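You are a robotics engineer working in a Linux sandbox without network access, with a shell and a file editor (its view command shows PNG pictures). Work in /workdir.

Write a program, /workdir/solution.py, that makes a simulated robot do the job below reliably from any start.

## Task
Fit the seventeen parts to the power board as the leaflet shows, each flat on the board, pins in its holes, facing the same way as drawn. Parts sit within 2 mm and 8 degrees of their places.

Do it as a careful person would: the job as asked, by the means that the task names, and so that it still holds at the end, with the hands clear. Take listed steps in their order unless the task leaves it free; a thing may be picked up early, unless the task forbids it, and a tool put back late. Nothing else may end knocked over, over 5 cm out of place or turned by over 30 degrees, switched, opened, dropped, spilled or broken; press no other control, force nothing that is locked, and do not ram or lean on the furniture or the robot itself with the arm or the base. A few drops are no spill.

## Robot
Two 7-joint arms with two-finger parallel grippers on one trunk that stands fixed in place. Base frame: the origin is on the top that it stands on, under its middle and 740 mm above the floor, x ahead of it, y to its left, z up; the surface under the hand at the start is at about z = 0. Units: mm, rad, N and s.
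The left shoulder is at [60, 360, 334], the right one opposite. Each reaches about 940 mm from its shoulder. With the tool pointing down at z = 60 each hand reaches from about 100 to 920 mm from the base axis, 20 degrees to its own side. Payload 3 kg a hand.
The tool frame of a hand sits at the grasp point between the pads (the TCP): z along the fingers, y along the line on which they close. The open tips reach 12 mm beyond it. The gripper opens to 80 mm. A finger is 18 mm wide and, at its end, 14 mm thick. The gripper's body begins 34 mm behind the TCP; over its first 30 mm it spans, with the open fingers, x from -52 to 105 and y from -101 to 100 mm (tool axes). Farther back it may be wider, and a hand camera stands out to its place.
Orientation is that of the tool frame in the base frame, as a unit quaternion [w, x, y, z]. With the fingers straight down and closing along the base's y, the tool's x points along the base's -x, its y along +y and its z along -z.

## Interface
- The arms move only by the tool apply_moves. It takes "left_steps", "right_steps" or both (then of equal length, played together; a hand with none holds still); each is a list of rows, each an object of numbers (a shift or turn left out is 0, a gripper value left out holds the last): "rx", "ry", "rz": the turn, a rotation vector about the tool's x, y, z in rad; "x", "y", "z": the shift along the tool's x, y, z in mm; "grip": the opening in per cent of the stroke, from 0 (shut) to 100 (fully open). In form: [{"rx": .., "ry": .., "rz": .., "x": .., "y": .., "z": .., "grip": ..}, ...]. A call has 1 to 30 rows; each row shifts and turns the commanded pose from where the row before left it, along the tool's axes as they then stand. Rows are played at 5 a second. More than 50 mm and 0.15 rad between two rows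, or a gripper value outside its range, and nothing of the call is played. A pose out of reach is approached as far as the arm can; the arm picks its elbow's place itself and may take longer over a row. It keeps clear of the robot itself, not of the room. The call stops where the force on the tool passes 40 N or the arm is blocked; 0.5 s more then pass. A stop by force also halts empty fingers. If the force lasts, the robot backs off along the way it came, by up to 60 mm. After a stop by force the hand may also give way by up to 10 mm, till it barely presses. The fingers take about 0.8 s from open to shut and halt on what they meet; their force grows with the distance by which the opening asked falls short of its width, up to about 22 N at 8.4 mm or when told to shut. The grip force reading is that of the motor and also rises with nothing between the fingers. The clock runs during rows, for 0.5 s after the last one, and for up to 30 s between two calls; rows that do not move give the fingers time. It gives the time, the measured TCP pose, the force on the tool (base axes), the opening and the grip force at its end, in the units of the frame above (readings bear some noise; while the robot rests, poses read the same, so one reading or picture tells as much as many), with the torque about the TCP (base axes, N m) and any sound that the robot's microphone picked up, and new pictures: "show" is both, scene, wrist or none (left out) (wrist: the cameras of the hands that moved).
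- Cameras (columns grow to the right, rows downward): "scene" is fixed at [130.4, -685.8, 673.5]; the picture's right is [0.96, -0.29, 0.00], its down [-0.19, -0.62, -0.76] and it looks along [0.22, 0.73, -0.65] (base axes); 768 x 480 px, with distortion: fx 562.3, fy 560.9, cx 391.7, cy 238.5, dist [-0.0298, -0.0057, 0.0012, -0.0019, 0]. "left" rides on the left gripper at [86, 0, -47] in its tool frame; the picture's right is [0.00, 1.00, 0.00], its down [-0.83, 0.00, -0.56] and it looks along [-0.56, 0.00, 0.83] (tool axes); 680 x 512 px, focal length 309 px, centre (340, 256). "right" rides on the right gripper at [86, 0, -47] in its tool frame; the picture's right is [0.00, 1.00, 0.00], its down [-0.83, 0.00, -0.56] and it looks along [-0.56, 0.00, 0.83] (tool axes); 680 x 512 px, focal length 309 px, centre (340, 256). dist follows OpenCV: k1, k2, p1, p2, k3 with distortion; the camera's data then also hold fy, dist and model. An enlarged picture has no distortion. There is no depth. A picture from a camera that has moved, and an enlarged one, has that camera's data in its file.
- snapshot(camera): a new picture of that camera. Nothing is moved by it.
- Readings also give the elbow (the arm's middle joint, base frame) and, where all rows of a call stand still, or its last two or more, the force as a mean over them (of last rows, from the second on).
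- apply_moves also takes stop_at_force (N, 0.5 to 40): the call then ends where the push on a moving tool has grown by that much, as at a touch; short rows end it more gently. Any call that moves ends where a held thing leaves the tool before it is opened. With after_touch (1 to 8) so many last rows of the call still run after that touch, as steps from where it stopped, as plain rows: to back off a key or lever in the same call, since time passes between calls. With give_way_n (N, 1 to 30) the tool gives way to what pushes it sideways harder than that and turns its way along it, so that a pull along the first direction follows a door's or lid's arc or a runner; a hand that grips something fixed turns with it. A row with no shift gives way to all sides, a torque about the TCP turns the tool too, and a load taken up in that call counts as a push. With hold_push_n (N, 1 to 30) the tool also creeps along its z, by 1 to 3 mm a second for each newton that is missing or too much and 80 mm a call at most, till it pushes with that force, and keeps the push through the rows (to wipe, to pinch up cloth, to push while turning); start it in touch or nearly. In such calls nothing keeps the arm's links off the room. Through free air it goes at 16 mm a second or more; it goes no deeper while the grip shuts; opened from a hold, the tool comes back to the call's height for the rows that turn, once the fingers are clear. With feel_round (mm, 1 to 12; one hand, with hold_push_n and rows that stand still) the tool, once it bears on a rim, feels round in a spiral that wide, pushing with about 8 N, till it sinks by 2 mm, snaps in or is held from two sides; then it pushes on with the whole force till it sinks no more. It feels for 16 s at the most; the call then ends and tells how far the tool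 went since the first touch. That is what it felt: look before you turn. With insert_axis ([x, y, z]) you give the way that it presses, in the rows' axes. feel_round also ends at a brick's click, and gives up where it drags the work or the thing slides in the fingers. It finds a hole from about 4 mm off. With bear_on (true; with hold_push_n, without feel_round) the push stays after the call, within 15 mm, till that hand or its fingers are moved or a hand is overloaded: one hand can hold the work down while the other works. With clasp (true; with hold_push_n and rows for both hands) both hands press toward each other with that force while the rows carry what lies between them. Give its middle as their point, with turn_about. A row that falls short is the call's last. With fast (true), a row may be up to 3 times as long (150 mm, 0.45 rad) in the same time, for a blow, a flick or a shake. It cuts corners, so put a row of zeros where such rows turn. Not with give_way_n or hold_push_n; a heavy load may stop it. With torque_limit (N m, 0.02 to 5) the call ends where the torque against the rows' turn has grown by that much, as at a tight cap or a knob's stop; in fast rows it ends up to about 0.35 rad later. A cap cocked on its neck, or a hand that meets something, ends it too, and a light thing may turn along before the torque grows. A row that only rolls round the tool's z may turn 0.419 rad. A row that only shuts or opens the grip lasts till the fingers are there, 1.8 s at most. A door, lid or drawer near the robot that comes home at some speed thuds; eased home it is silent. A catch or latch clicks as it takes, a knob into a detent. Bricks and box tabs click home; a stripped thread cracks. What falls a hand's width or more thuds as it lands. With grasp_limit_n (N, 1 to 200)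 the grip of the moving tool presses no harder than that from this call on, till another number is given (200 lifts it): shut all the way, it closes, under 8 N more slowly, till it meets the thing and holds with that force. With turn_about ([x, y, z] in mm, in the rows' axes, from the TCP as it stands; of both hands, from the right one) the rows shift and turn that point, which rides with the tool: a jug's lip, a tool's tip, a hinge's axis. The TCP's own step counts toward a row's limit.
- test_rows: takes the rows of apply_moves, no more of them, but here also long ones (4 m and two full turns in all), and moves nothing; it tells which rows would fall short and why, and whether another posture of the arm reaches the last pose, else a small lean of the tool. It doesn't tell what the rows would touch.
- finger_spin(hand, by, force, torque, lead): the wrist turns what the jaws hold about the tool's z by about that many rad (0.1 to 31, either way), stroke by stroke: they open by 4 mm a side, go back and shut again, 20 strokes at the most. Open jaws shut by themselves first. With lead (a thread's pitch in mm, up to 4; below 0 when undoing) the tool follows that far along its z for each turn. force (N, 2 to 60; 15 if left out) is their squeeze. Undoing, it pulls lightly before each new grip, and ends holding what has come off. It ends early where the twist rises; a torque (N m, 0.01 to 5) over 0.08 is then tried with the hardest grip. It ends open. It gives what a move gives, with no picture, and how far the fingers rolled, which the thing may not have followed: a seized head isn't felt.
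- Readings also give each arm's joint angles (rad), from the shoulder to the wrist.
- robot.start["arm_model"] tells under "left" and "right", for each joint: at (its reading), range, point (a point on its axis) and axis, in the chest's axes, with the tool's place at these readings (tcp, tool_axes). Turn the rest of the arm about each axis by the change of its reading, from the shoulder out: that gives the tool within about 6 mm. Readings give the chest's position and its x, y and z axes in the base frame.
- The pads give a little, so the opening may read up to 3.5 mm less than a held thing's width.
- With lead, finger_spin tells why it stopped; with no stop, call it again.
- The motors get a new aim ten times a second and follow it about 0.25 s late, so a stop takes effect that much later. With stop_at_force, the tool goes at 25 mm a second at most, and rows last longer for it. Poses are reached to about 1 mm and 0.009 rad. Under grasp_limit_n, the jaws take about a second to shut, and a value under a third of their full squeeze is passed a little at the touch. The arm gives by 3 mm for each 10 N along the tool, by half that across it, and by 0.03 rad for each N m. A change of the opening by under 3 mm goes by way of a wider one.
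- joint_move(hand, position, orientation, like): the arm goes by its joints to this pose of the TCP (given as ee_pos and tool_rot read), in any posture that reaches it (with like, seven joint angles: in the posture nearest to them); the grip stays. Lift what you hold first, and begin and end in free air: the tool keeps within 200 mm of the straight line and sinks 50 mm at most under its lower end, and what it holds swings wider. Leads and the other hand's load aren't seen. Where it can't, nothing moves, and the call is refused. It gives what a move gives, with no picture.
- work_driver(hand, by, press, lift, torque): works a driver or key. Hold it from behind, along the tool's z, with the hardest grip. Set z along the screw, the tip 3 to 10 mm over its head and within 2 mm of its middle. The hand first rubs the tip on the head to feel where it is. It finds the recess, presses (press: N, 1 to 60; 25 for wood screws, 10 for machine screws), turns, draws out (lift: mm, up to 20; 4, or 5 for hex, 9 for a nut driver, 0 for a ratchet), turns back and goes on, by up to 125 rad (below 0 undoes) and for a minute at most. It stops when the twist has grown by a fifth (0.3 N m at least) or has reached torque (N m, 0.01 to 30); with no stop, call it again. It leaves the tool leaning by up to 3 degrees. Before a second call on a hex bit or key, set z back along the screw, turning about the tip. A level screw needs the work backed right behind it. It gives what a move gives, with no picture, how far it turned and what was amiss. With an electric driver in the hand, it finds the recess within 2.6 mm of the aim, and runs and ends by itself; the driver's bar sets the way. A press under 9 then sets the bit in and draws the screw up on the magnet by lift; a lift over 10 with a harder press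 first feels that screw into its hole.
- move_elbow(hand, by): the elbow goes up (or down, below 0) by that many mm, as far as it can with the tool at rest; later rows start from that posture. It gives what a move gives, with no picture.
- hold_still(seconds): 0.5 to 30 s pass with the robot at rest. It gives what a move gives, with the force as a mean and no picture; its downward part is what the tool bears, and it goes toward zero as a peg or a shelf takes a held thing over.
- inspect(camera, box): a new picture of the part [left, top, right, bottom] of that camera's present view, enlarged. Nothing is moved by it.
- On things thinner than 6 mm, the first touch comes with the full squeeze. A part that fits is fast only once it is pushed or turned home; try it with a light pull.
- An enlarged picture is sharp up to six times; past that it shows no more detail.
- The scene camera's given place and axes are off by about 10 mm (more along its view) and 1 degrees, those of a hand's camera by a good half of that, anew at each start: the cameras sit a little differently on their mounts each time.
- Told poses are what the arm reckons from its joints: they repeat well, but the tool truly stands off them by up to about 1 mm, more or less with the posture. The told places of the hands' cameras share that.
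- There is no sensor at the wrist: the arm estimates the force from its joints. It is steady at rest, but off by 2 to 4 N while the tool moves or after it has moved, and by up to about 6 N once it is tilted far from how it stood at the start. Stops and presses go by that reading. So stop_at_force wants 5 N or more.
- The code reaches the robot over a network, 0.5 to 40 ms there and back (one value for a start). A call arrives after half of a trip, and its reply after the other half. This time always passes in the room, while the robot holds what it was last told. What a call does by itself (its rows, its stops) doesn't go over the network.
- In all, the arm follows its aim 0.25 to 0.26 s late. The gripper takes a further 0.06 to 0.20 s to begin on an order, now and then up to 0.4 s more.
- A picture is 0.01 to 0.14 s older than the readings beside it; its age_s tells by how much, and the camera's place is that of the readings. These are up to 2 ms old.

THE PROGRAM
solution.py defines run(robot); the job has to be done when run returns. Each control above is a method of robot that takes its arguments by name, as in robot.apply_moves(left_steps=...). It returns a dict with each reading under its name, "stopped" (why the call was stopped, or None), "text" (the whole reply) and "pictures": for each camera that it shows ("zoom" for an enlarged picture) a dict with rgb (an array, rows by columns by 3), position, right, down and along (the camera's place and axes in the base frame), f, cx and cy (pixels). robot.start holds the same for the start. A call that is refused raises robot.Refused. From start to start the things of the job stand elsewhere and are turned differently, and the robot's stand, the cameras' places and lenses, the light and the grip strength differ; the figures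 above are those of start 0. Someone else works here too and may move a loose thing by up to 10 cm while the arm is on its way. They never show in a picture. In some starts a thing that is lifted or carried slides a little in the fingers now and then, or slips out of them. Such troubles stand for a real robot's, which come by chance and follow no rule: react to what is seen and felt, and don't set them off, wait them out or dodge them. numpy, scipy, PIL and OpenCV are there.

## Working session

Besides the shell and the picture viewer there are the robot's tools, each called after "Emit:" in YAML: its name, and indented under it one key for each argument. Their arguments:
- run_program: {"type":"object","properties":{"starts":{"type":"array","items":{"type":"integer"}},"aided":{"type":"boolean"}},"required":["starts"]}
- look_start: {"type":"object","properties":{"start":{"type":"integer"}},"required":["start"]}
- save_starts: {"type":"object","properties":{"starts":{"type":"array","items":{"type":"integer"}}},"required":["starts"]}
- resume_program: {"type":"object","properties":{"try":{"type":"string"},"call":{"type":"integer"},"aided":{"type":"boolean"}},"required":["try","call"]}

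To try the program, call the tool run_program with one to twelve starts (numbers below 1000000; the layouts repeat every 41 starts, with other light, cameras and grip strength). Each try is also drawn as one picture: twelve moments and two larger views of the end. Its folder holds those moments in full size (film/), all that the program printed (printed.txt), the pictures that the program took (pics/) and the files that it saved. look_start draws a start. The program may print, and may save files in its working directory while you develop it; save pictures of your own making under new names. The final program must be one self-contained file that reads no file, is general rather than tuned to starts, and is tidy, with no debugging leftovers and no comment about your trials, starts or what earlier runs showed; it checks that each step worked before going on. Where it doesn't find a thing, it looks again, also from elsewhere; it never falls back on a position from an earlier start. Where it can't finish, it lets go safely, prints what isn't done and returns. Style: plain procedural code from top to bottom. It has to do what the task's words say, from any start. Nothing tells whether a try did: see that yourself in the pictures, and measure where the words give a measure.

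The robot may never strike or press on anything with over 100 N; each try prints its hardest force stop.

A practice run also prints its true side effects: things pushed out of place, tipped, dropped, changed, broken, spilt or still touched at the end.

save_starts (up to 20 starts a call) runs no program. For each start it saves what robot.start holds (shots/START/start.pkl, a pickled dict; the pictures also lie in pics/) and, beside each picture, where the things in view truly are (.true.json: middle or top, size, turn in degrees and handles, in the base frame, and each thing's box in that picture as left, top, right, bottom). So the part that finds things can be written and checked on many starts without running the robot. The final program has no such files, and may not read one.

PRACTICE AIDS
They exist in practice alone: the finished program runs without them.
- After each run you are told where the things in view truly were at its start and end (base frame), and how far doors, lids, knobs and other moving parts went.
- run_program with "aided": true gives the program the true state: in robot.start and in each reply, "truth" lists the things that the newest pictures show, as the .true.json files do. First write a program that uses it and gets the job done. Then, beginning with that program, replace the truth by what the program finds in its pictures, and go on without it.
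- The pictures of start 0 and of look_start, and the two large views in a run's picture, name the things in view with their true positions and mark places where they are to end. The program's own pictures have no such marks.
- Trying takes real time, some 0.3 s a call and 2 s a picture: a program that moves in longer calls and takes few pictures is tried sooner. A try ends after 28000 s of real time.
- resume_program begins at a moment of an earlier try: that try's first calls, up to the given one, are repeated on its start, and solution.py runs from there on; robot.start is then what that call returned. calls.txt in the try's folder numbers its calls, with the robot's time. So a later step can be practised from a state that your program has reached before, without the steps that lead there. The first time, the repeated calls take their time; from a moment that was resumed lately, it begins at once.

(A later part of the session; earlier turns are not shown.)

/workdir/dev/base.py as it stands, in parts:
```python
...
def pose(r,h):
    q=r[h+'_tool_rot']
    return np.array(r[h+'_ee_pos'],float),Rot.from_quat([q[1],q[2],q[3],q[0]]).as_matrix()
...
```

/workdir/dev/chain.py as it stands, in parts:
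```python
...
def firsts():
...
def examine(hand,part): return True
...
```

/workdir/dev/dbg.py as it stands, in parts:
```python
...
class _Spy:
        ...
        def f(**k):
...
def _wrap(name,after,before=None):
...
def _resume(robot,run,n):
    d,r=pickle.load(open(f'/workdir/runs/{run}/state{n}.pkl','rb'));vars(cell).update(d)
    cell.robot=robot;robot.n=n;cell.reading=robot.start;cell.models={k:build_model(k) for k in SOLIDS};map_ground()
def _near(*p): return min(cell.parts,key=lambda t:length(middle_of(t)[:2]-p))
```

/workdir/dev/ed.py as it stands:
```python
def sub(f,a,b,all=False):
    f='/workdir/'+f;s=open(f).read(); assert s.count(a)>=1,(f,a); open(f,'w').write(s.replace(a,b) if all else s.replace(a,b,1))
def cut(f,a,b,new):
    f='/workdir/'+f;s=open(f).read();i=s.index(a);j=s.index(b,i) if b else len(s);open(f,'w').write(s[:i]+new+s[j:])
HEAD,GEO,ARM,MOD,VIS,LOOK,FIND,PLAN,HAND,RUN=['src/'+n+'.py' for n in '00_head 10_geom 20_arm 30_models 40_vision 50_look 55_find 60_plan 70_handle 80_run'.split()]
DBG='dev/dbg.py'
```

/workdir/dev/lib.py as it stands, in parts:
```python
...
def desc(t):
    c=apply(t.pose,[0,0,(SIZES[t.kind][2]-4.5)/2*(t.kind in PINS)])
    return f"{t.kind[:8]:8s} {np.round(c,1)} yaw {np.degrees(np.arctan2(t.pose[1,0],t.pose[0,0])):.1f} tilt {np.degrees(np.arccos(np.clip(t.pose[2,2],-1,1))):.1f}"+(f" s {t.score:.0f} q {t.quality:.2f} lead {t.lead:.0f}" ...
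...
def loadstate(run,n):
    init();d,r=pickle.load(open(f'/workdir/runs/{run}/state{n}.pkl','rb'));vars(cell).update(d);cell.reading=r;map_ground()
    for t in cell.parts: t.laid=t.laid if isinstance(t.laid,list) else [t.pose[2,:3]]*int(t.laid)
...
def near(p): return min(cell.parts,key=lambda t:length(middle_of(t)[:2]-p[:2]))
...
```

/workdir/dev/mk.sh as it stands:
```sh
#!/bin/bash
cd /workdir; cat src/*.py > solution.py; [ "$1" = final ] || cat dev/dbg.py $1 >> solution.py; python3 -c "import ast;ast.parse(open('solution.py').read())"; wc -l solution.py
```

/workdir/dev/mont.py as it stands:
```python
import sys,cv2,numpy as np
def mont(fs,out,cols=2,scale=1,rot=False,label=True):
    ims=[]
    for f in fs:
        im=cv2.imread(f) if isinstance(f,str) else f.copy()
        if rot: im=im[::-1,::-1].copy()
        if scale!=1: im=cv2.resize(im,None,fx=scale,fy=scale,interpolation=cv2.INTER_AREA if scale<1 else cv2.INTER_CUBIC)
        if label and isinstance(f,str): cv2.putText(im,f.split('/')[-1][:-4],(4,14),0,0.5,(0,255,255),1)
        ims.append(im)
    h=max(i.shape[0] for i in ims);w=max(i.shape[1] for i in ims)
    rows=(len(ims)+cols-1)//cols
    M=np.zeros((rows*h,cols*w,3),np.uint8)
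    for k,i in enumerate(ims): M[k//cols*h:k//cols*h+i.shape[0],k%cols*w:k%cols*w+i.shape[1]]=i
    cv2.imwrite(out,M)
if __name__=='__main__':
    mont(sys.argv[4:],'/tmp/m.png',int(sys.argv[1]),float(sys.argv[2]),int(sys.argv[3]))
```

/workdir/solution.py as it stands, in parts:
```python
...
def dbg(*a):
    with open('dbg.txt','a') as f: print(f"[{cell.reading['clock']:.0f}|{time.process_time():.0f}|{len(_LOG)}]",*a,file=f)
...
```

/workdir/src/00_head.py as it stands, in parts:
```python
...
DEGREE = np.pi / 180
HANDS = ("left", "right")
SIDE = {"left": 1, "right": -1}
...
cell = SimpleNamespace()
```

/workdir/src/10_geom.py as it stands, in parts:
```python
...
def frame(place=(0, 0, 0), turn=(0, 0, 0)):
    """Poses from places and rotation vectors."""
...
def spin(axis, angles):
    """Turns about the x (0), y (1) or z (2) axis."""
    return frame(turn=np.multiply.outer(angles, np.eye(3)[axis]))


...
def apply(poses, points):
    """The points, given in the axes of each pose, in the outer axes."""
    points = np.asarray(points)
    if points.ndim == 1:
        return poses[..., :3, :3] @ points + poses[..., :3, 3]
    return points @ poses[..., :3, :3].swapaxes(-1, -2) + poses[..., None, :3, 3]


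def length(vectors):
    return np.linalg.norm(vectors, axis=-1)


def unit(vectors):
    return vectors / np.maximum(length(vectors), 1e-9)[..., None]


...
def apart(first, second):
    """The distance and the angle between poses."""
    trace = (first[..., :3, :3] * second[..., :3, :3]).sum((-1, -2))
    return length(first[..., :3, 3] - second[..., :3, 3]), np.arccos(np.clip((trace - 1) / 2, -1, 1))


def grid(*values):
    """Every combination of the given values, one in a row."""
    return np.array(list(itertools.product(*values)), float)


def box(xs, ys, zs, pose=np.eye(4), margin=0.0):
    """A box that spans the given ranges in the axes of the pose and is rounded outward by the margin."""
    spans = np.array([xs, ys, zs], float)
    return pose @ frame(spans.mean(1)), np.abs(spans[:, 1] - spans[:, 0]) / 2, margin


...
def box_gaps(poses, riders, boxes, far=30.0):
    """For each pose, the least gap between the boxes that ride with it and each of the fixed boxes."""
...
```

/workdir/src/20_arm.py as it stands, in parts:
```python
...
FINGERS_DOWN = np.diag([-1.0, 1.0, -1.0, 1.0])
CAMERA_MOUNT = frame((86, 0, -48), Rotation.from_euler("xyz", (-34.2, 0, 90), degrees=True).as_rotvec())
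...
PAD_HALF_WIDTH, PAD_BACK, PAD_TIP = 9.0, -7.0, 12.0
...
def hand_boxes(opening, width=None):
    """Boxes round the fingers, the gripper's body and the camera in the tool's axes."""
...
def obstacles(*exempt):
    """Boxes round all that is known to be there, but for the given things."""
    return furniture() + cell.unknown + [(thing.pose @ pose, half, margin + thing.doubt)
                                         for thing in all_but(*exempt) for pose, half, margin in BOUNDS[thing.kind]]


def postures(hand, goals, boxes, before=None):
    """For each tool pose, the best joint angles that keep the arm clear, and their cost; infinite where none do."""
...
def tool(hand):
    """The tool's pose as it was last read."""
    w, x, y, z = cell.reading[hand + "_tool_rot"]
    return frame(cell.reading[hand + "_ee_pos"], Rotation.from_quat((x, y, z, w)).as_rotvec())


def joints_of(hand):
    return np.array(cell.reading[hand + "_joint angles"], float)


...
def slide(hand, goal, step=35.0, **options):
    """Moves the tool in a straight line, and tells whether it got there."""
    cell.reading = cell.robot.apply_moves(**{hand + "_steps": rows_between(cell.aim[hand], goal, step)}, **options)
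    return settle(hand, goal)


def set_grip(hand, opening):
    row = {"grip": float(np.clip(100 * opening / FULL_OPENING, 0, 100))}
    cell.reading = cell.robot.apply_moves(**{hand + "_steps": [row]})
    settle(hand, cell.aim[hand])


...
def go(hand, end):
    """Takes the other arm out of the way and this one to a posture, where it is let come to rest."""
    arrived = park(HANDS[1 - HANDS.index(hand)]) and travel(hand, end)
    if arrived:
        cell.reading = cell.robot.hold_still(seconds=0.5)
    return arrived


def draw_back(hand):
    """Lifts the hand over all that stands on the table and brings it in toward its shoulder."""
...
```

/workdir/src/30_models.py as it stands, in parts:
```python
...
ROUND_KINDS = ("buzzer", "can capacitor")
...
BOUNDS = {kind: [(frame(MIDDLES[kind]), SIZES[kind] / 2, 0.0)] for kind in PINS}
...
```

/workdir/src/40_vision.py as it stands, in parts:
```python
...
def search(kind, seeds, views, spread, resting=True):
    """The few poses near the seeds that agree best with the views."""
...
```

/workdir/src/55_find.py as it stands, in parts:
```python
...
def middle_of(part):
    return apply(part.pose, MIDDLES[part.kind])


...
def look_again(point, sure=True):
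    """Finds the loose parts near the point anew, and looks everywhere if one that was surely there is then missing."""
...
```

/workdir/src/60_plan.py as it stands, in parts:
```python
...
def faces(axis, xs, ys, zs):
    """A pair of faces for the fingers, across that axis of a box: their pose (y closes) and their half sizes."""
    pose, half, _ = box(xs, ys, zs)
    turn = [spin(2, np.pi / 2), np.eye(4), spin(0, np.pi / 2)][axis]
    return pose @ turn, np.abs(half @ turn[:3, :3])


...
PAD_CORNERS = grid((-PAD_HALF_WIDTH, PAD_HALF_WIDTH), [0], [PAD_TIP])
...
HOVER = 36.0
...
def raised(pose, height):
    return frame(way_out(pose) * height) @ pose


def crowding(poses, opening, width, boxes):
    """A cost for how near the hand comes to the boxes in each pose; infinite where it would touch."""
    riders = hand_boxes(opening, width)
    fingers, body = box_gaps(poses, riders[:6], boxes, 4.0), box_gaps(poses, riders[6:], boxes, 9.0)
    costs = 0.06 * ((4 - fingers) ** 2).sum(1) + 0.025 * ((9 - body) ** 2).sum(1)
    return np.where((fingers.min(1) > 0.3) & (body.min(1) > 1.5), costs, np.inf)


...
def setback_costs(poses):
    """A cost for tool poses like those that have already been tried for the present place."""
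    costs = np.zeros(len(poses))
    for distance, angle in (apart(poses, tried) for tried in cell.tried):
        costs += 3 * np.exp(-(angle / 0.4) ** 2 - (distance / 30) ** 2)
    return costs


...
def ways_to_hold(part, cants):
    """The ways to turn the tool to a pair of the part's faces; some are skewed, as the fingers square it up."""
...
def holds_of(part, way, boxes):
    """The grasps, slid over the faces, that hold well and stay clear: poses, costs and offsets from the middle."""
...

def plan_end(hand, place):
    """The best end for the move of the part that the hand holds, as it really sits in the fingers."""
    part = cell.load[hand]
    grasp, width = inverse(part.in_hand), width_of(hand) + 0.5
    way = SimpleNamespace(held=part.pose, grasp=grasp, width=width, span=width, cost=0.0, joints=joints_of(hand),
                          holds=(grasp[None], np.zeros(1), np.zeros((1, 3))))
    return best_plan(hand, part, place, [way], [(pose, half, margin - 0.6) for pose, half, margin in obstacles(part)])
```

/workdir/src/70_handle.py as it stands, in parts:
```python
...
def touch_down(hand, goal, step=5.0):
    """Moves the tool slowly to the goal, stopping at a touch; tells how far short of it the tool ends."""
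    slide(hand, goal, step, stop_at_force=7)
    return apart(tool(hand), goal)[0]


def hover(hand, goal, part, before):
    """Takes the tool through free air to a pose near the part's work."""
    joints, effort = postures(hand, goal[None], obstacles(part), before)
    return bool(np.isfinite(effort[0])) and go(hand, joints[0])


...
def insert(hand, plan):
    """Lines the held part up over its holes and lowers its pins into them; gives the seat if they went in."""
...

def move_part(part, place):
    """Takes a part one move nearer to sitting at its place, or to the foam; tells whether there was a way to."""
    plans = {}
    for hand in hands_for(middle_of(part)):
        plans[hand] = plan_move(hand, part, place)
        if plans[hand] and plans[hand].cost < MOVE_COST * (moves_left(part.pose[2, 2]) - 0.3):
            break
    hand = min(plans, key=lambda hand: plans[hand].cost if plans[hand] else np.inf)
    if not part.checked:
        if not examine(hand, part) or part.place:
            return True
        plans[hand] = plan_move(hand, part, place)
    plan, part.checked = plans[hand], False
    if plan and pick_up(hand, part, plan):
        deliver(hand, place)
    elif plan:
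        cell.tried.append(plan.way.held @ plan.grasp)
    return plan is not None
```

View /tmp/m.png

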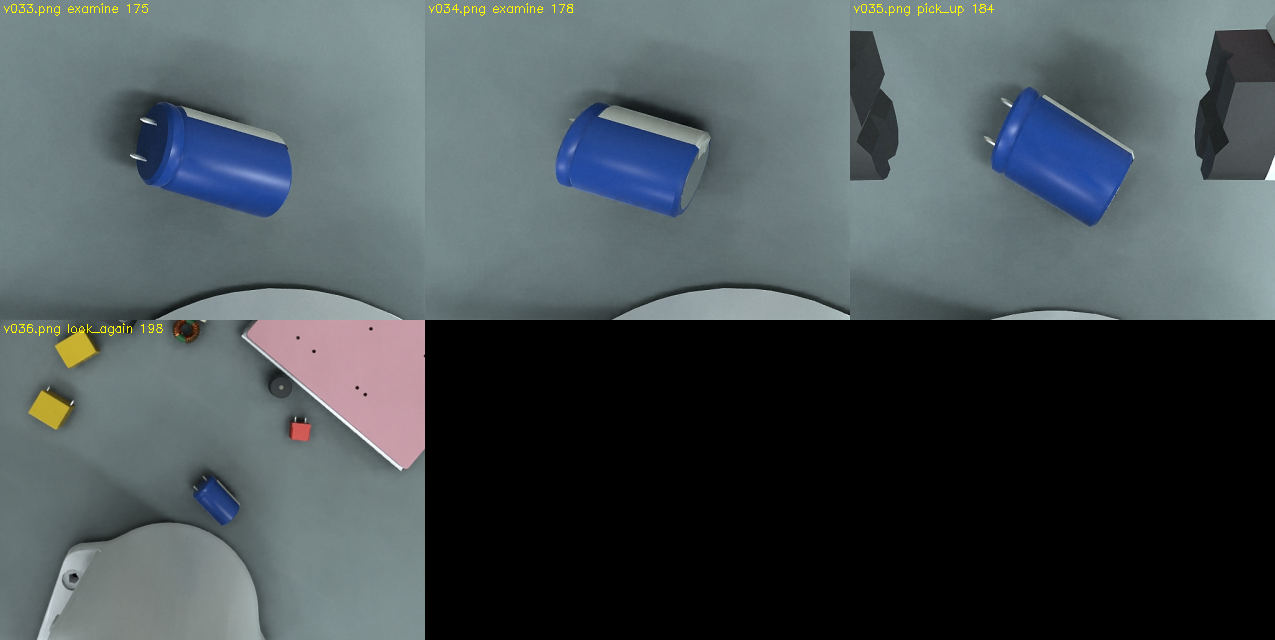

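```bash
cd /workdir; cat src/50_look.py; grep -l "test_rows" runs/*/calls.txt | head
```

```text
# ---------------------------------------------------------------- looking

def hands_for(point):
    """The hands in the order in which they suit a place; the one at work is favoured."""
    def unease(hand):
        working = apart(tool(hand), links(hand, PARKED)[6])[0] > 10
        return abs(length(point[:2] - (60, 360 * SIDE[hand])) - 500) - 150 * working
    return sorted(HANDS, key=unease)


def look(hand, point, span, distance, judge, target=None):
    """Takes the camera to the reachable view of the point that the judge likes best, and takes a picture."""
    heading = np.arctan2(-tool(hand)[0, 1], tool(hand)[1, 1])
    yaw, tilt, right, down, stretch = grid(np.radians(np.arange(0, 360, 30)), np.radians((0, 17, 34)), (-0.45, 0, 0.45),
                                           (-0.35, -0.05), (1.0, 1.5)).T
    goals = spin(2, heading + yaw) @ FINGERS_DOWN @ spin(1, tilt)
    cameras = goals @ cell.mounts[hand]
    toward = -(cameras[:, :3, :3] @ unit(np.c_[right, down, np.ones_like(right)])[..., None])[..., 0]
    goals[:, :3, 3] = point + toward * distance * stretch[:, None] - cameras[:, :3, 3]
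    shift, turn = apart(goals, tool(hand))
    boxes, sight = obstacles(), point + toward[:, None] * np.geomspace(14, distance, 14)[:, None]
    hidden = np.clip(8 - point_gaps(sight, obstacles(target)).min((1, 2)), 0, 8) / 8
    fingered = np.maximum(down + span / 2 / (distance * stretch) - 0.3, 0)
    costs = judge(goals, toward) + 0.5 * turn + shift / 500 + 3 * hidden + 8 * fingered + 2 * (stretch - 1)
    for batch in np.array_split(np.argsort(costs), 12):
        batch = batch[box_gaps(goals[batch], hand_boxes(width_of(hand)), boxes).min(1) > 18]
        if len(batch):
            joints, effort = postures(hand, goals[batch], boxes)
            for index in np.argsort(effort + costs[batch])[:2]:
                if np.isfinite(effort[index]) and go(hand, joints[index]):
                    return take_picture(hand, point, span)
    return None


def fresh_view(point, pictures, height, gap):
    """A judge that likes views from that high an angle which lie the gap away from those of the pictures."""
    def judge(goals, toward):
        costs = 3 * np.abs(np.arcsin(np.clip(toward[:, 2], -1, 1)) - height)
        for picture in pictures:
            between = np.arccos(np.clip(toward @ unit(camera_of(picture)[:3, 3] - point), -1, 1))
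            costs += 6 * np.maximum(gap - between, 0)
        return costs
    return judge


def hole_matches(picture, plate, shift, reach):
    """For each hole in the picture, how much the spots round its expected place look like one, every 0.25 mm."""
    half = int((reach + 3) * 4)
    offsets = np.dstack([*np.meshgrid(*[np.arange(-half, half + 1) / 4] * 2), np.zeros((2 * half + 1,) * 2)]) + shift
    radius = np.hypot(*np.mgrid[-12:13, -12:13]) / 4
    pattern = np.select([radius < 1.1, radius < 2.3], [0, 1], 0.25 if plate.kind == "board" else 1)
    pattern, red, matches = cv2.GaussianBlur(np.float32(pattern), (0, 0), 1.2), np.float32(picture.rgb[..., 0]), {}
    for index, hole in enumerate(plate.holes):
        if np.all(np.abs(pixels(picture, apply(plate.pose, hole + shift)) - (340, 256)) < (328, 244)):
            flat = cv2.remap(red, np.float32(pixels(picture, apply(plate.pose, offsets + hole))), None, cv2.INTER_CUBIC)
            matches[index] = cv2.matchTemplate(flat, pattern, cv2.TM_CCOEFF_NORMED)
    return matches


def peak(match):
    """The offset in mm of a match's best place from its middle, and its height."""
    row, column = np.add(np.unravel_index(match[1:-1, 1:-1].argmax(), match[1:-1, 1:-1].shape), 1)
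    fine = [(after - before) / 2 / max(2 * here - before - after, abs(after - before), 1e-6)
            for before, here, after in (match[row, column - 1:column + 2], match[row - 1:row + 2, column])]
    return np.r_[(np.add((column, row), fine) - len(match) // 2) / 4, 0], match[row, column]


def find_holes(picture, plate, reach):
    """The holes that show in the picture: their places on the board or pad, and in the picture."""
    matches = hole_matches(picture, plate, np.zeros(3), reach)
    if len(matches) < 2:
        return np.zeros((0, 3)), np.zeros((0, 2))
    votes = sum(cv2.dilate(np.maximum(match, 0) ** 4, np.ones((5, 5))) for match in matches.values())
    shift = peak(cv2.GaussianBlur(votes, (0, 0), 2))[0]
    peaks = {index: peak(match) for index, match in hole_matches(picture, plate, shift, 2.5).items()}
    good = [index for index in peaks if peaks[index][1] > 0.65]
    seen = plate.holes[good] + shift + np.reshape([peaks[index][0] for index in good], (-1, 3))
    return plate.holes[good], pixels(picture, apply(plate.pose, seen))


def calibrate(hand, guess):
    """Finds how the hand's camera sits, and the board's pose as this arm reckons it, from views of the holes."""
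    def assume(values):
        cell.mounts[hand] = CAMERA_MOUNT @ frame(values[:3], values[3:6])
        board.pose = guess @ frame(values[6:9], values[9:12])

    def errors(values):
        assume(values)
        # For each picture, the tool truly stands a little off its reading.
        strays = values[12:].reshape(-1, 3)
        misses = [np.arcsinh(pixels(picture, apply(board.pose, holes) + stray) - spots).ravel()
                  for (picture, holes, spots), stray in zip(found, strays)]
        return np.concatenate(misses + [values / np.r_[4, 4, 9, [0.01] * 3, 30, 30, 0.1, 5e-4, 5e-4, 0.1, [0.7] * 12]])

    def judge(goals, toward):
        costs = 3 * np.abs(toward[:, 2] - 0.93)
        for picture in pictures:
            costs += 4 * np.maximum(1.1 - apart(goals, picture.tool)[1], 0)
            costs += np.abs(goals[:, 2, 2] - picture.tool[2, 2]) < 0.08
        return costs

    pictures, found, values = [], [], np.zeros(24)
    board = cell.boards[hand] = SimpleNamespace(kind="board", pose=guess, holes=holes_for(PLACES))
    while len(found) < 4 and len(pictures) < 9:
        picture, sightings = look(hand, guess[:3, 3], 190, 240, judge), []
        if picture is None:
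            break
        pictures.append(picture)
        # The camera may sit far off along its view, and the holes then seem to lie wider or closer.
        for depth in (0,) if found else range(-24, 25, 8):
            assume(values + depth * np.eye(24)[2])
            sightings.append(find_holes(picture, board, 24))
        holes, spots = max(sightings, key=lambda sighting: len(sighting[0]))
        if len(holes) >= 14:
            found.append((picture, holes, spots))
            values = least_squares(errors, values, x_scale="jac").x
        assume(values)
    return len(found) >= 3


def fit_holes(picture, plate, slack):
    """The pose of the board or pad as its holes in the picture give it, and how many of them bear that out."""
    def errors(change):
        misses = pixels(picture, apply(nudged(plate.kind, plate.pose, change), holes)) - spots
        return np.r_[misses.ravel(), change / slack]

    holes, spots = find_holes(picture, plate, 3 * slack[0])
    fit = least_squares(errors, np.zeros(6), loss="soft_l1", f_scale=0.7, x_scale=slack)
    count = (length(fit.fun[:-6].reshape(-1, 2)) < 1.5).sum()
    return nudged(plate.kind, plate.pose, fit.x * (count > 1)), count


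def fit_fixture(kind, views, about, xs, ys, yaws):
    """The best fit of a fixture among level poses about the given one."""
    choices = grid(xs, ys, [0], [0], [0], np.radians(yaws))
    poses = search(kind, about @ frame(choices[:, :3], choices[:, 3:]), views, np.array([10, 10, 0, 0, 0, 0.08]))
    pose = polish(kind, poses[0], views, (9, 9, 0.01, 1e-5, 1e-5, 0.1))
    return SimpleNamespace(kind=kind, pose=pose, holes=holes_for(PLACES if kind == "board" else []),
                           doubt=3.0 if kind == "leaflet" else 0.5)


def is_over(pad, points, margin=0.0):
    return np.all(np.abs(apply(inverse(pad.pose), points))[..., :2] < np.add((80, 76.5), margin), -1)


def find_pad(hand, pad):
    """Finds just where a foam pad lies now, since it slides easily, and which kit's holes it has."""
    centre, steps = np.r_[pad.pose[:2, 3], FOAM_TOP], range(-100, 101, 20)
    picture = look(hand, centre, 250, 250, fresh_view(centre, [], 70 * DEGREE, 0))
    if picture is None:
        return
    view = prepare(picture, [thing for thing in cell.fixtures if thing is not pad], centre, 1000, 1.2)
    rough = fit_fixture("pad", [view], frame(centre, turn_of(pad.pose) * (0, 0, 1)), steps, steps, range(-36, 37, 12))
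    kits = [SimpleNamespace(kind="pad", pose=rough.pose, holes=holes_for(kit)) for kit in KITS]
    poses, counts = zip(*[fit_holes(picture, kit, (3, 3, 0.1, 1e-4, 1e-4, 0.03)) for kit in kits])
    if max(counts) > 5:
        shift = poses[np.argmax(counts)] @ inverse(pad.pose)
        for thing in [part for part in cell.parts if is_over(pad, middle_of(part))] + [pad]:
            thing.pose = shift @ thing.pose
        pad.holes = kits[np.argmax(counts)].holes
        map_ground()


def find_pads_near(hand, point):
    for pad in cell.fixtures[1:3]:
        if is_over(pad, point, 45):
            find_pad(hand, pad)


def wide_picture(hand, y):
    """A picture of the whole table from high up; it also gives the colour cast of the hand's camera."""
    joints, effort = postures(hand, (frame((330, y, 400)) @ FINGERS_DOWN @ spin(1, 14 * DEGREE))[None], obstacles())
    if np.isfinite(effort[0]):
        go(hand, joints[0])
    picture = take_picture(hand)
    colours = cv2.blur(picture.rgb[:330, 120:560].astype(np.float32), (5, 5))[::3, ::3].reshape(-1, 3) + 1
    usual = np.median(colours, 0)
    for _ in range(4):
        usual = np.median(colours[np.argsort(length(np.log(colours / usual)))[:len(colours) // 3]], 0)
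    cell.tints[hand] = usual
    return picture


def fit_board(pictures):
    views = [prepare(picture, []) for picture in pictures]
    return fit_fixture("board", views, frame((0, 0, BOARD_TOP)), range(140, 520, 20), range(-660, 661, 20),
                       range(-120, -59, 12))


def fit_surroundings(pictures, board):
    """Finds the foam pad on each side of the board and the leaflet behind it."""
    views = [prepare(picture, [board]) for picture in pictures]
    under, level = frame([(*board.pose[:2, 3], height) for height in (0, FOAM_TOP)])
    aside = np.arange(200, 381, 20)
    things = [fit_fixture("pad", views, level, range(-120, 121, 20), ys, range(-126, -53, 12))
              for ys in (aside, -aside)]
    things.append(fit_fixture("leaflet", views, under, range(90, 260, 15), range(-160, 161, 20), range(-24, 25, 6)))
    cell.fixtures = [board] + things
    map_ground()


def set_up(y):
    """Finds the board, the pads and the leaflet from a first look at y, and calibrates; tells whether that worked."""
    cell.fixtures, cell.wall, cell.unknown = [], 610, [box((150, 700), (-1200, 1200), (0, 290))]
    cell.mounts = dict.fromkeys(HANDS, CAMERA_MOUNT)
    for hand in HANDS:
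        draw_back(hand)
    pictures = [wide_picture("right", y)]
    board = fit_board(pictures)
    pictures.append(wide_picture("right", np.clip(board.pose[1, 3] - 130, -630, 0)))
    fit_surroundings(pictures, fit_board(pictures))
    board = cell.fixtures[0]
    cell.wall = board.pose[0, 3] + 395
    cell.unknown = [box((150, 900), (board.pose[1, 3] + 610, 1500), (0, 200))]
    if not calibrate("right", board.pose) or not calibrate("left", cell.boards["right"].pose):
        return False
    pictures.append(wide_picture("left", np.clip(board.pose[1, 3] + 130, -120, 60)))
    board.pose = frame((cell.boards["left"].pose - cell.boards["right"].pose)[:3, 3] / 2) @ cell.boards["right"].pose
    fit_surroundings(pictures, board)
    return True


def look_over(point, span=250, height=75 * DEGREE):
    """Two steep pictures of the table round a point, from one hand."""
    for hand in hands_for(point):
        pictures = []
        for _ in range(2):
            fresh = fresh_view(point, pictures, height, 32 * DEGREE)
            picture = look(hand, point, span, 300, lambda goals, toward: fresh(goals, toward) + 2 * goals[:, 0, 1] ** 2)
            pictures += [picture] * (picture is not None)
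        if pictures:
            return pictures
    return []


runs/006_start0/calls.txt
runs/006_start11/calls.txt
runs/006_start4/calls.txt
```

```bash
cd /workdir; cat > /tmp/x.py <<'EOF'
def _run(robot):
    vars(cell).update(robot=robot, reading=robot.start, random=np.random.default_rng(0), tints={}, boards={}, parts=[],fixtures=[],wall=700,
                      refuted=[], tried=[], load=dict.fromkeys(HANDS), barred={hand: [] for hand in HANDS},unknown=[box((480,900),(-400,300),(0,290)),box((200,500),(-500,500),(0,30))],mounts=dict.fromkeys(HANDS,CAMERA_MOUNT))
    cell.aim = {hand: tool(hand) for hand in HANDS}
    for h in HANDS: draw_back(h)
    foot=np.array([60,-360,0.])
    for hand,az,yaw,tilt,op in [('right',0,0,56,30),('right',0,0,40,30),('right',0,180,0,30),('right',0,180,-34,30),('right',0,90,0,30),('right',0,180,-34,0),('left',20,0,56,30),('left',20,180,-34,30),('left',20,90,0,30)]:
        set_grip(hand,op)
        T=lambda r:frame(foot,(0,0,az*DEGREE))@frame((r,0,45),(0,0,yaw*DEGREE))@FINGERS_DOWN@spin(1,tilt*DEGREE)
        cyl=[box((0,0),(0,0),(0,334),frame(foot))]
        gap=lambda P:(box_gaps(P[None],hand_boxes(op)[:6],cyl,300.).min().round(),box_gaps(P[None],hand_boxes(op)[6:],cyl,300.).min().round())
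        r=next(r for r in range(100,300,2) if min(gap(T(r)))>104)
        J,E=postures(hand,(frame((0,0,20))@T(r+20))[None],obstacles())
        if not np.isfinite(E[0]) or not go(hand,J[0]): print(hand,yaw,tilt,'no way',E);continue
        slide(hand,T(r),10);t=''
        while r>86 and min(gap(T(r-3)))>80:
            r-=3
            if not slide(hand,T(r),3,stop_at_force=8) or apart(tool(hand),T(r))[0]>2:
                t=[l[:250] for l in cell.reading['text'].split('\n') if not l.startswith(('left','right','chest','clock','stops so'))];break
        print(hand,yaw,tilt,op,'r',r,round(length((tool(hand)[:3,3]-foot)[:2])),np.array(gap(tool(hand))),np.round(joints_of(hand),2),t)
        slide(hand,frame((0,0,40))@T(r+50),15)
EOF
dev/mk.sh /tmp/x.py
```

```text
2306 solution.py
```

Emit:
run_program:
  starts: [33]
  aided: true

```text
start 33: the program ran to its end; ended at 91 s after 67 calls; force stops 0; side effects: none; picture: runs/038_start33/film.png
truly, at the start (base frame, mm): heat sink middle [280.0, 333.0, 7.0], turned 147.0 degrees; heat sink middle [211.0, -28.0, 7.0], turned 80.0 degrees; transformer middle [418.0, -108.0, 18.0], turned -51.0 degrees; striped relay middle [321.0, 139.0, 25.0], turned -74.0 degrees; striped relay middle [452.0, 187.0, 11.0], turned -131.0 degrees; striped relay middle [203.0, 47.0, 11.0], turned -101.0 degrees; terminal block middle [365.0, 325.0, 7.0], turned 71.0 degrees; terminal block middle [209.0, 213.0, 7.0], turned 169.0 degrees; terminal block middle [167.0, 93.0, 7.0], turned -38.0 degrees; can capacitor middle [210.0, -109.0, 11.0], turned -90.0 degrees; can capacitor middle [172.0, -334.0, 11.0], turned 170.0 degrees; ring choke middle [267.0, -258.0, 7.0], turned -86.0 degrees; film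 capacitor middle [208.0, -190.0, 6.0], turned -119.0 degrees; film capacitor middle [158.0, -198.0, 6.0], turned -1.0 degrees; round buzzer middle [261.0, -345.0, 8.0], turned -81.0 degrees; wide white socket middle [355.0, -316.0, 23.0], turned -73.0 degrees
truly, at the end (base frame, mm): heat sink middle [280.0, 333.0, 7.0], turned 147.0 degrees; heat sink middle [211.0, -28.0, 7.0], turned 80.0 degrees; striped relay middle [321.0, 139.0, 25.0], turned -74.0 degrees; striped relay middle [452.0, 187.0, 11.0], turned -131.0 degrees; striped relay middle [203.0, 47.0, 11.0], turned -101.0 degrees; terminal block middle [365.0, 325.0, 7.0], turned 71.0 degrees; terminal block middle [209.0, 213.0, 7.0], turned 169.0 degrees; terminal block middle [167.0, 93.0, 7.0], turned -38.0 degrees; can capacitor middle [210.0, -109.0, 11.0], turned -90.0 degrees; can capacitor middle [172.0, -334.0, 11.0], turned 170.0 degrees; ring choke middle [267.0, -258.0, 7.0], turned -86.0 degrees; film capacitor middle [208.0, -190.0, 6.0], turned -119.0 degrees; film capacitor middle [158.0, -198.0, 6.0], turned -1.0 degrees; round buzzer middle [261.0, -345.0, 8.0], turned -81.0 degrees; wide white socket middle [355.0, -316.0, 23.0], turned -73.0 degrees; small red socket middle [241.0, -376.0, 5.0], turned 115.0 degrees
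right 0 56 30 r 114 117 [103. 103.] [ 0.5  0.3 -0.4  2.9  0.2  1.  -0.1] []
right 0 40 30 r 142 144 [130. 102.] [ 0.1  0.1 -0.   3.   0.   0.7 -0. ] []
right 180 0 no way [inf]
right 180 -34 no way [inf]
right 90 0 30 r 202 206 [164.  98.] [ 0.1  0.2 -0.5  2.9 -2.2 -0.1  0.3] []
right 180 -34 no way [inf]
left 0 56 30 r 114 119 [105. 104.] [ 0.4  1.3  1.   1.6 -0.   0.8  1.4] []
left 180 -34 30 r 117 122 [109. 101.] [ 0.6  1.1  0.9  1.6 -0.3  0.7 -1.5] []
left 90 0 30 r 202 205 [163.  97.] [ 0.8  0.9  0.6  1.6 -0.7  0.8 -2.7] []
91 2 0
```

```bash
cd /workdir; python3 - <<'EOF'
s=open('/tmp/x.py').read()
a=s.index("        while r>86");b=s.index("        slide(hand,frame((0,0,40))")
s=s[:a]+'''        out=[]
        for d in (6,12,18,24):
            slide(hand,T(r-d),3,stop_at_force=8);cell.reading=robot.hold_still(seconds=.5) if 0 else cell.reading
            t=[l[:200] for l in cell.reading['text'].split('\\n') if not l.startswith(('left','right','chest','clock','stops so'))]
            out.append((r-d,round(length((tool(hand)[:3,3]-foot)[:2])),np.array(gap(tool(hand))).tolist(),round(apart(tool(hand),T(r))[1]*57.3)))
        print(hand,yaw,tilt,op,out,t)
'''+s[b:]
a=s.index("[('right',0,0,56");b=s.index(":\n        set_grip")
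s=s[:a]+"[('right',0,0,56,30),('right',0,0,64,30),('right',0,0,70,30),('right',0,90,0,30),('left',20,0,56,30),('left',20,180,-34,30),('left',20,180,-50,30),('left',20,180,-15,30),('left',20,90,0,30)]"+s[b:]
s=s.replace('(r,0,45)','(r,0,45 if -40<tilt<60 else 70)')
open('/tmp/x.py','w').write(s)
EOF
dev/mk.sh /tmp/x.py
```

```text
2307 solution.py
```

Emit:
run_program:
  starts: [33]
  aided: true

```text
start 33: the program ran to its end; ended at 129 s after 89 calls; force stops 0; side effects: none; picture: runs/039_start33/film.png
truly, at the start (base frame, mm): heat sink middle [280.0, 333.0, 7.0], turned 147.0 degrees; heat sink middle [211.0, -28.0, 7.0], turned 80.0 degrees; transformer middle [418.0, -108.0, 18.0], turned -51.0 degrees; striped relay middle [321.0, 139.0, 25.0], turned -74.0 degrees; striped relay middle [452.0, 187.0, 11.0], turned -131.0 degrees; striped relay middle [203.0, 47.0, 11.0], turned -101.0 degrees; terminal block middle [365.0, 325.0, 7.0], turned 71.0 degrees; terminal block middle [209.0, 213.0, 7.0], turned 169.0 degrees; terminal block middle [167.0, 93.0, 7.0], turned -38.0 degrees; can capacitor middle [210.0, -109.0, 11.0], turned -90.0 degrees; can capacitor middle [172.0, -334.0, 11.0], turned 170.0 degrees; ring choke middle [267.0, -258.0, 7.0], turned -86.0 degrees; film capacitor middle [208.0, -190.0, 6.0], turned -119.0 degrees; film capacitor middle [158.0, -198.0, 6.0], turned -1.0 degrees; round buzzer middle [261.0, -345.0, 8.0], turned -81.0 degrees; wide white socket middle [355.0, -316.0, 23.0], turned -73.0 degrees
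truly, at the end (base frame, mm): heat sink middle [280.0, 333.0, 7.0], turned 147.0 degrees; heat sink middle [211.0, -28.0, 7.0], turned 80.0 degrees; striped relay middle [321.0, 139.0, 25.0], turned -74.0 degrees; striped relay middle [452.0, 187.0, 11.0], turned -131.0 degrees; striped relay middle [203.0, 47.0, 11.0], turned -101.0 degrees; terminal block middle [365.0, 325.0, 7.0], turned 71.0 degrees; terminal block middle [209.0, 213.0, 7.0], turned 169.0 degrees; terminal block middle [167.0, 93.0, 7.0], turned -38.0 degrees; can capacitor middle [210.0, -109.0, 11.0], turned -90.0 degrees; can capacitor middle [172.0, -334.0, 11.0], turned 170.0 degrees; ring choke middle [267.0, -258.0, 7.0], turned -86.0 degrees; film capacitor middle [208.0, -190.0, 6.0], turned -119.0 degrees; film capacitor middle [158.0, -198.0, 6.0], turned -1.0 degrees; round buzzer middle [261.0, -345.0, 8.0], turned -81.0 degrees; wide white socket middle [355.0, -316.0, 23.0], turned -73.0 degrees; small red socket middle [241.0, -376.0, 5.0], turned 115.0 degrees
right 0 56 30 [(114, 118, [104.0, 104.0], 0), (108, 118, [104.0, 104.0], 0), (102, 118, [104.0, 104.0], 0), (96, 118, [104.0, 104.0], 0)] []
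right 0 64 30 [(114, 117, [103.0, 118.0], 0), (108, 117, [103.0, 118.0], 0), (102, 117, [103.0, 118.0], 0), (96, 117, [103.0, 118.0], 0)] []
right 0 70 no way [inf]
right 90 0 30 [(208, 208, [166.0, 99.0], 0), (202, 206, [164.0, 98.0], 0), (196, 206, [164.0, 98.0], 0), (190, 206, [164.0, 98.0], 0)] []
left 0 56 30 [(114, 118, [104.0, 104.0], 0), (108, 118, [104.0, 104.0], 0), (102, 118, [104.0, 104.0], 0), (96, 118, [104.0, 104.0], 0)] []
left 180 -34 30 [(120, 122, [109.0, 102.0], 0), (114, 122, [109.0, 102.0], 0), (108, 122, [109.0, 102.0], 0), (102, 122, [109.0, 102.0], 0)] []
left 180 -50 30 [(114, 118, [104.0, 116.0], 0), (108, 118, [104.0, 116.0], 0), (102, 118, [104.0, 116.0], 0), (96, 118, [104.0, 116.0], 0)] []
left 180 -15 30 [(140, 143, [132.0, 101.0], 0), (134, 143, [132.0, 102.0], 0), (128, 143, [132.0, 102.0], 0), (122, 143, [132.0, 102.0], 0)] []
left 90 0 30 [(208, 208, [166.0, 100.0], 0), (202, 205, [163.0, 97.0], 0), (196, 205, [163.0, 97.0], 0), (190, 205, [163.0, 97.0], 0)] []
129 2 0
```

```bash
cd /workdir; cat > /tmp/t11.py <<'EOF'
exec(open('/workdir/dev/lib.py').read())
loadstate('037_start33',117);f=near(np.array([172,-336]));print(desc(f),f.pose[:3,2])
boxes=obstacles(f)
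for hand in HANDS:
  for cants in ([0.],[-.14,.14]):
    ways=ways_to_hold(f,cants);picks=np.array([frame((0,0,8))@w.held@w.grasp for w in ways]);J,E=postures(hand,picks,boxes)
    for w,j,e,p in zip(ways,J,E,picks):
        H=holds_of(f,w,boxes)
        if len(H[0]): print(hand[0],cants,'tilt',round(np.degrees(np.arcsin(p[2,0]))),'skew',round(apart(w.held,f.pose)[1]*57.3),'w',round(w.width),'cost',round(w.cost,1),'eff',round(e,1),len(H[0]),round(H[1].min(),1))
import sys;sys.path.insert(0,'/workdir/dev')
from chain import firsts
for k,v in sorted(firsts().items()):
    loadstate(*v)
    for t in cell.parts:
        r=length(np.abs(middle_of(t)[:2])-(60,360))
        if r<150: print(k,t.kind[:6],round(r),end='; ')
EOF
python3 /tmp/t11.py
```

```text
can capa [ 172.4 -334.1   11.2] yaw -6.9 tilt 88.9 s 210 q 0.75 lead 32 [-0.26 -0.96  0.02]
l [0.0] tilt 56 skew 30 w 37 cost 16.6 eff 14.2 28 1.9
l [-0.14, 0.14] tilt 55 skew 31 w 37 cost 17.4 eff 14.2 19 2.6
r [0.0] tilt 56 skew 30 w 37 cost 16.6 eff 1.1 28 1.9
r [-0.14, 0.14] tilt 55 skew 31 w 37 cost 17.4 eff 1.1 19 2.6
0 relay 143; 1 can ca 139; 1 termin 147; 3 can ca 132; 3 red so 136; 4 white  139; 6 red so 128; 6 heat s 136; 11 transf 138; 11 can ca 123; 13 can ca 115; 13 choke 148; 15 can ca 139; 16 film c 145; 19 transf 138; 20 termin 138; 23 transf 119; 23 relay 140; 25 can ca 139; 26 film c 129; 26 choke 147; 28 relay 132; 29 transf 134; 31 buzzer 129; 33 can ca 114; 34 termin 148; 36 can ca 136; 38 buzzer 145; 40 buzzer 145; 
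```

```bash
cd /workdir; python3 - <<'EOF'
import re,glob,collections
S=collections.defaultdict(lambda:[0,0])
for f in sorted(glob.glob('runs/0[23]*_start*/dbg.txt')):
    if f[5:8]<'026': continue
    for l in open(f):
        m=re.search(r'-- move \d+ (.{5,6})\[(.*?)\]t(\d+)',l)
        if m: k=m[1];pos=eval(m[2]);t=m[3]
        m=re.search(r'pick_up (\w+) #\d+ \w+ c(\S+) w(\d+)/(\d+) t(-?\d+)',l)
        if m:
            r=((abs(pos[0])-60)**2+(abs(pos[1])-360)**2)**.5
            sk=int(m[4])-int(m[3])
            S[('skew' if sk>2 else 'plain','steep' if int(m[5])>52 else '')][m[1]=='True']+=1
            if k=='can ca' and (m[3]=='37' or sk>2) or r<135 or (m[1]=='False' and 'q[]' not in l and float(re.search(r'q\[(-?[\d.]+)',l)[1])>.3): print(f[5:-8],k,pos,'t',t,round(r),l[l.index('pick_up')+8:-1][:70])
print(dict(S))
EOF
```

```text
026_start13 white  (226, -246, 11) t 11 201 False #160 BOARD c15.2 w10/21 t-11,-0>-11 l0 q[0.66] w34.6
026_start13 film c (305, -436, 30) t 1 257 False #717 BOARD c9.1 w11/11 t34,1>31 l-3 q[0.78] w25.5
026_start13 can ca (154, -425, 11) t 90 114 True #949 lay2 c18.5 w22/22 t52,0>48 q[0.85] w20.5
026_start14 film c (340, -137, 13) t 90 358 False #730 BOARD c15.8 w11/14 t-22,0>62 l-6 q[0.48] w27.4
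026_start14 film c (339, -137, 13) t 90 357 False #833 BOARD c15.8 w11/14 t-22,0>62 l-6 q[0.51] w27.4
026_start14 can ca (226, -372, 11) t 90 166 True #1044 lay2 c19.3 w37/37 t56,-0>-34 q[0.88] w31.2
026_start16 red so (301, -227, 12) t 13 275 False #345 BOARD c4.5 w14/14 t5,-0>11 l-0 q[0.38] w20.2
026_start16 red so (300, -226, 12) t 8 275 False #371 BOARD c5.9 w14/14 t-5,-0>-11 l0 q[0.68] w18.1
026_start16 relay (214, 17, 8) t 90 376 False #802 lay2 c16.5 w29/29 t4,-0>4 q[0.4] w37.0
026_start16 relay (214, 17, 8) t 90 376 False #822 lay2 c16.4 w29/29 t1,1>0 q[0.35] w35.0
027_start15 termin (420, -77, 7) t 97 458 False #361 BOARD c15.6 w23/23 t-26,0>52 l-12 q[0.7] w0.0
027_start22 termin (342, 380, 25) t 90 283 False #598 BOARD c8.0 w23/23 t-40,0>46 l-3 q[0.76] w37.1
033_start23 transf (178, 370, 20) t 0 118 True #120 lay1 c13.9 w25/25 t56,0>48 q[0.43] w25.7
033_start24 can ca (157, -233, 11) t 89 160 True #1043 lay2 c19.6 w37/37 t54,0>48 q[0.81] w31.1
033_start25 can ca (433, -63, 11) t 88 477 True #912 lay2 c18.2 w37/37 t2,0>-7 q[0.84] w31.0
033_start26 film c (175, -418, 6) t 90 129 True #123 lay2 c20.0 w25/25 t49,1>48 q[0.85] w20.2
033_start26 buzzer (363, -274, 24) t 2 315 False #152 BOARD c9.4 w17/17 t-22,-0>-23 l0 q[0.59] w0.0
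033_start26 heat s (200, 246, 7) t 93 181 False #1164 lay2 c16.0 w35/35 t49,1>48 q[0.77] w0.0
034_start20 film c (321, -730, 29) t 1 453 False #815 BOARD c16.8 w11/11 t34,1>31 l-3 q[0.79] w25.6
034_start28 relay (190, -341, 13) t 0 131 True #125 PAD c22.5 w15/22 t-23,0>-23 l0 q[0.69] w15.4
034_start28 buzzer (369, -792, 24) t 1 531 False #163 BOARD c8.8 w17/17 t-22,-1>-23 l0 q[0.57] w0.0
034_start29 transf (193, 344, 20) t 1 134 True #122 lay1 c12.7 w25/25 t45,0>45 q[0.46] w25.5
034_start29 heat s (409, 310, 18) t 89 353 False #966 BOARD c17.0 w14/48 t56,-0>-31 l3 q[0.73] w62.5
034_start30 can ca (236, -272, 11) t 93 197 True #1071 lay2 c19.1 w37/37 t42,-0>37 q[0.84] w31.4
034_start52 can ca (166, -421, 11) t 90 122 True #141 lay2 c26.7 w22/22 t-22,-0>-23 q[0.69] w20.6
036_start411 can ca (147, -251, 11) t 90 139 True #123 lay2 c21.1 w37/37 t42,0>38 q[0.75] w30.9
036_start412 can ca (382, -172, 29) t 90 373 False #846 BOARD c5.3 w22/22 t64,-0>-26 l0 q[0.83] w0.0
036_start413 can ca (165, -280, 11) t 90 132 True #119 PAD c19.0 w22/22 t41,-0>-46 l3 q[0.86] w20.5
036_start414 termin (254, 145, 24) t 90 290 False #488 PAD c16.6 w23/23 t49,-0>-32 l9 q[0.79] w36.8
036_start414 termin (254, 144, 24) t 90 290 False #641 PAD c15.7 w23/23 t49,-0>-32 l9 q[0.77] w37.1
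036_start414 termin (163, -26, 32) t 0 350 False #1576 BOARD c10.0 w13/23 t34,0>34 l-0 q[0.78] w0.0
036_start414 termin (163, -26, 33) t 1 350 False #1606 BOARD c12.6 w13/22 t-34,-0>-34 l0 q[0.6] w0.0
036_start414 termin (163, -26, 33) t 1 350 False #1636 BOARD c13.0 w13/22 t34,-0>34 l-0 q[0.83] w0.0
036_start415 can ca (197, -153, 11) t 92 248 True #1090 BOARD c17.0 w22/29 t-22,-3>62 l-6 q[0.76] w20.6
036_start416 red so (186, -334, 5) t 96 129 True #121 lay2 c24.1 w14/19 t45,-0>45 q[0.83] w13.2
037_start31 buzzer (187, -381, 11) t 2 129 True #125 lay1 c23.0 w17/18 t-21,-7>-22 q[0.64] w15.7
037_start31 can ca (245, -244, 12) t 87 218 True #1021 lay2 c20.7 w37/37 t43,-0>48 q[0.85] w30.9
037_start33 can ca (172, -336, 11) t 89 115 False #123 lay2 c33.0 w37/42 t56,-0>-34 q[0.9] w56.5
037_start33 relay (320, 140, 27) t 2 341 False #517 BOARD c11.2 w29/29 t11,-1>11 l-0 q[0.54] w42.8
037_start33 can ca (160, -346, 11) t 91 101 False #967 lay2 c35.5 w37/41 t56,0>-34 q[0.82] w54.4
037_start36 can ca (195, -373, 11) t 89 136 True #129 lay2 c20.8 w37/37 t44,-0>-15 q[0.86] w31.1
037_start36 can ca (448, -17, 11) t 89 518 True #1021 lay2 c18.0 w37/37 t1,0>19 q[0.83] w31.3
037_start40 can ca (413, -171, 11) t 90 400 True #1095 lay2 c28.9 w37/40 t-0,-0>0 q[0.76] w30.8
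{('plain', ''): [23, 1140], ('plain', 'steep'): [4, 176], ('skew', ''): [9, 87], ('skew', 'steep'): [4, 8]}
```

```bash
cd /workdir; cat > /tmp/e5.py <<'EOF'
exec(open('/workdir/dev/ed.py').read())
sub(PLAN,'''def plan_end(hand, place):''','''def drag_shifts(part, boxes):
    """The clear shifts that take the part farther into the open, the best first; one that can roll goes endwise."""
    shifts = np.concatenate([reach * spin(2, np.radians(range(0, 360, 10)))[:, :3, 0] for reach in (30, 55, 80)])
    if part.kind in ROUND_KINDS and abs(part.pose[2, 2]) < 0.5:
        shifts = shifts[np.abs(unit(shifts) @ unit(part.pose[:3, 2] * (1, 1, 0))) > 0.97]
    gaps = np.array([box_gaps(frame(shifts * share + (0, 0, 3)) @ part.pose, BOUNDS[part.kind], boxes, 70.0)
                     for share in np.linspace(0, 1, 7)])
    gains = (np.exp(-gaps[0] / 25) - np.exp(-gaps[-1] / 25)).sum(1) - length(shifts) / 300
    usable = np.all(gaps > np.minimum(gaps[0] - 1, 2), (0, 2)) & (gains > 0)
    return shifts[usable][np.argsort(-gains[usable])]


def plan_drag(hand, part):
    """A pose in which the shut fingertips bear on the part's top, with the shift that draws it into the open."""
    boxes, points = obstacles(part), apply(part.pose, cell.models[part.kind].faces[:, :3])
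    tops = points[points[:, 2] > points[:, 2].max() - 0.5]
    yaw, tilt, top = grid(range(0, 360, 15), (0, -34, 30, 45, 56), range(0, len(tops), len(tops) // 20 + 1)).T
    tops = tops[top.astype(int)]
    presses = frame(tops) @ spin(2, yaw * DEGREE) @ FINGERS_DOWN @ spin(1, tilt * DEGREE)
    presses = presses @ frame(np.outer(np.sign(tilt), (PAD_HALF_WIDTH, 0, 0)) - (0, 0, PAD_TIP))
    costs = crowding(presses, 0, 0, boxes) + setback_costs(presses) + 0.2 * length((tops - middle_of(part))[:, :2])
    presses, costs = presses[np.isfinite(costs)], (costs + 0.02 * np.abs(tilt))[np.isfinite(costs)]
    for shift in drag_shifts(part, boxes):
        totals = costs + sum(crowding(frame(shift * share) @ presses, 0, 0, boxes) for share in (0.25, 0.5, 0.75, 1))
        chosen = np.argsort(totals)[:min(np.isfinite(totals).sum(), 80)]
        if len(chosen):
            efforts = sum(postures(hand, frame(own) @ presses[chosen], boxes)[1] for own in (0 * shift, shift))
            if efforts.min() < 40:
                return presses[chosen[np.argmin(totals[chosen] + efforts)]], shift
    return None


def plan_end(hand, place):''')
sub(HAND,'''def move_part(part, place):''','''def drag(part):
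    """Draws a part that can't be gripped into the open under the fingertips; tells whether there was a way to."""
    for hand in sorted(HANDS, key=lambda hand: -SIDE[hand] * part.pose[1, 3]):
        press, shift = plan_drag(hand, part) or (None, None)
        if press is None:
            continue
        cell.tried.append(press)
        set_grip(hand, 0)
        if hover(hand, raised(press, HOVER), part, None):
            slide(hand, raised(press, 12), 8)
            if touch_down(hand, raised(press, -5), 1) < 9:
                slide(hand, frame(shift - (0, 0, 1.2)) @ tool(hand), 3, stop_at_force=20)
            slide(hand, raised(tool(hand), HOVER), 9)
            look_again(middle_of(part) + shift / 2)
            return True
    return False


def move_part(part, place):''')
EOF
python3 /tmp/e5.py; cat > /tmp/t11.py <<'EOF'
exec(open('/workdir/dev/lib.py').read())
for run,n,p in [('037_start33',117,(172,-336)),('037_start33',960,(160,-346)),('037_start33',1089,(155,-354)),('chain','02613_-130_1',(125,-246)),('chain','036415_-180_2',(149,-286)),('chain','03420_-180_1',(205,-333))]:
  loadstate(run,n);cell.tried=[];f=near(np.array(p));print(desc(f)[:60])
  for hand in HANDS:
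    t0=time.time();r=plan_drag(hand,f)
    print('  ',hand,r and (apply(r[0],PAD_CORNERS).round(1).tolist(),r[0][:3,2],r[1]),round(time.time()-t0,1))
EOF
python3 /tmp/t11.py
```

```text
can capa [ 172.4 -334.1   11.2] yaw -6.9 tilt 88.9 s 210 q 0
   left ([[171.0, -338.8, 22.2], [161.3, -341.4, 37.1]], array([-0.8 , -0.21, -0.56]), array([ 9.55, 54.16,  0.  ])) 0.2
   right ([[171.0, -338.8, 22.2], [161.3, -341.4, 37.1]], array([-0.8 , -0.21, -0.56]), array([ 9.55, 54.16,  0.  ])) 0.1
can capa [ 160.9 -344.1   11.1] yaw -18.3 tilt 90.9 s 238 q 
   left None 0.1
   right None 0.1
can capa [ 155.2 -352.3   11.4] yaw -19.0 tilt 90.2 s 231 q 
   left None 0.2
   right None 0.2
white so [ 125.5 -246.3    8.9] yaw -123.7 tilt 10.9 s 117 q
   left ([[122.5, -260.8, 28.2], [122.5, -245.9, 18.2]], array([-0.  , -0.56, -0.83]), array([-13.89,  78.78,   0.  ])) 0.6
   right None 0.4
red sock [ 149.  -286.2    8.8] yaw 179.1 tilt 178.2 s 69 q 
   left None 0.1
   right None 0.1
white so [ 205.2 -333.1    8.8] yaw 52.1 tilt 13.2 s 83 q 0.
   left ([[194.2, -336.5, 28.3], [208.7, -332.6, 18.2]], array([-0.54, -0.14, -0.83]), array([ 28.19, -10.26,   0.  ])) 0.2
   right ([[206.6, -334.4, 18.1], [194.3, -331.1, 30.8]], array([-0.68,  0.18, -0.71]), array([ 28.19, -10.26,   0.  ])) 0.2
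```

```bash
cd /workdir; cat >> dev/dbg.py <<'EOF'
_wrap('plan_drag',lambda r,p,h,t:r and f"{h} {r[0][:3,3]} {r[0][:3,2]*10} {r[1]}")
_wrap('drag',lambda r,p,t:f"{r}")
EOF
cat > /tmp/x.py <<'EOF'
def _run(robot):
    _resume(robot,'037_start33',117);p=_near(172,-336);examine('right',p);drag(p);move_part(min((t for t in cell.parts if t.kind==p.kind),key=lambda t:length(middle_of(t)-middle_of(p))),None)
EOF
dev/mk.sh /tmp/x.py
```

```text
2339 solution.py
```

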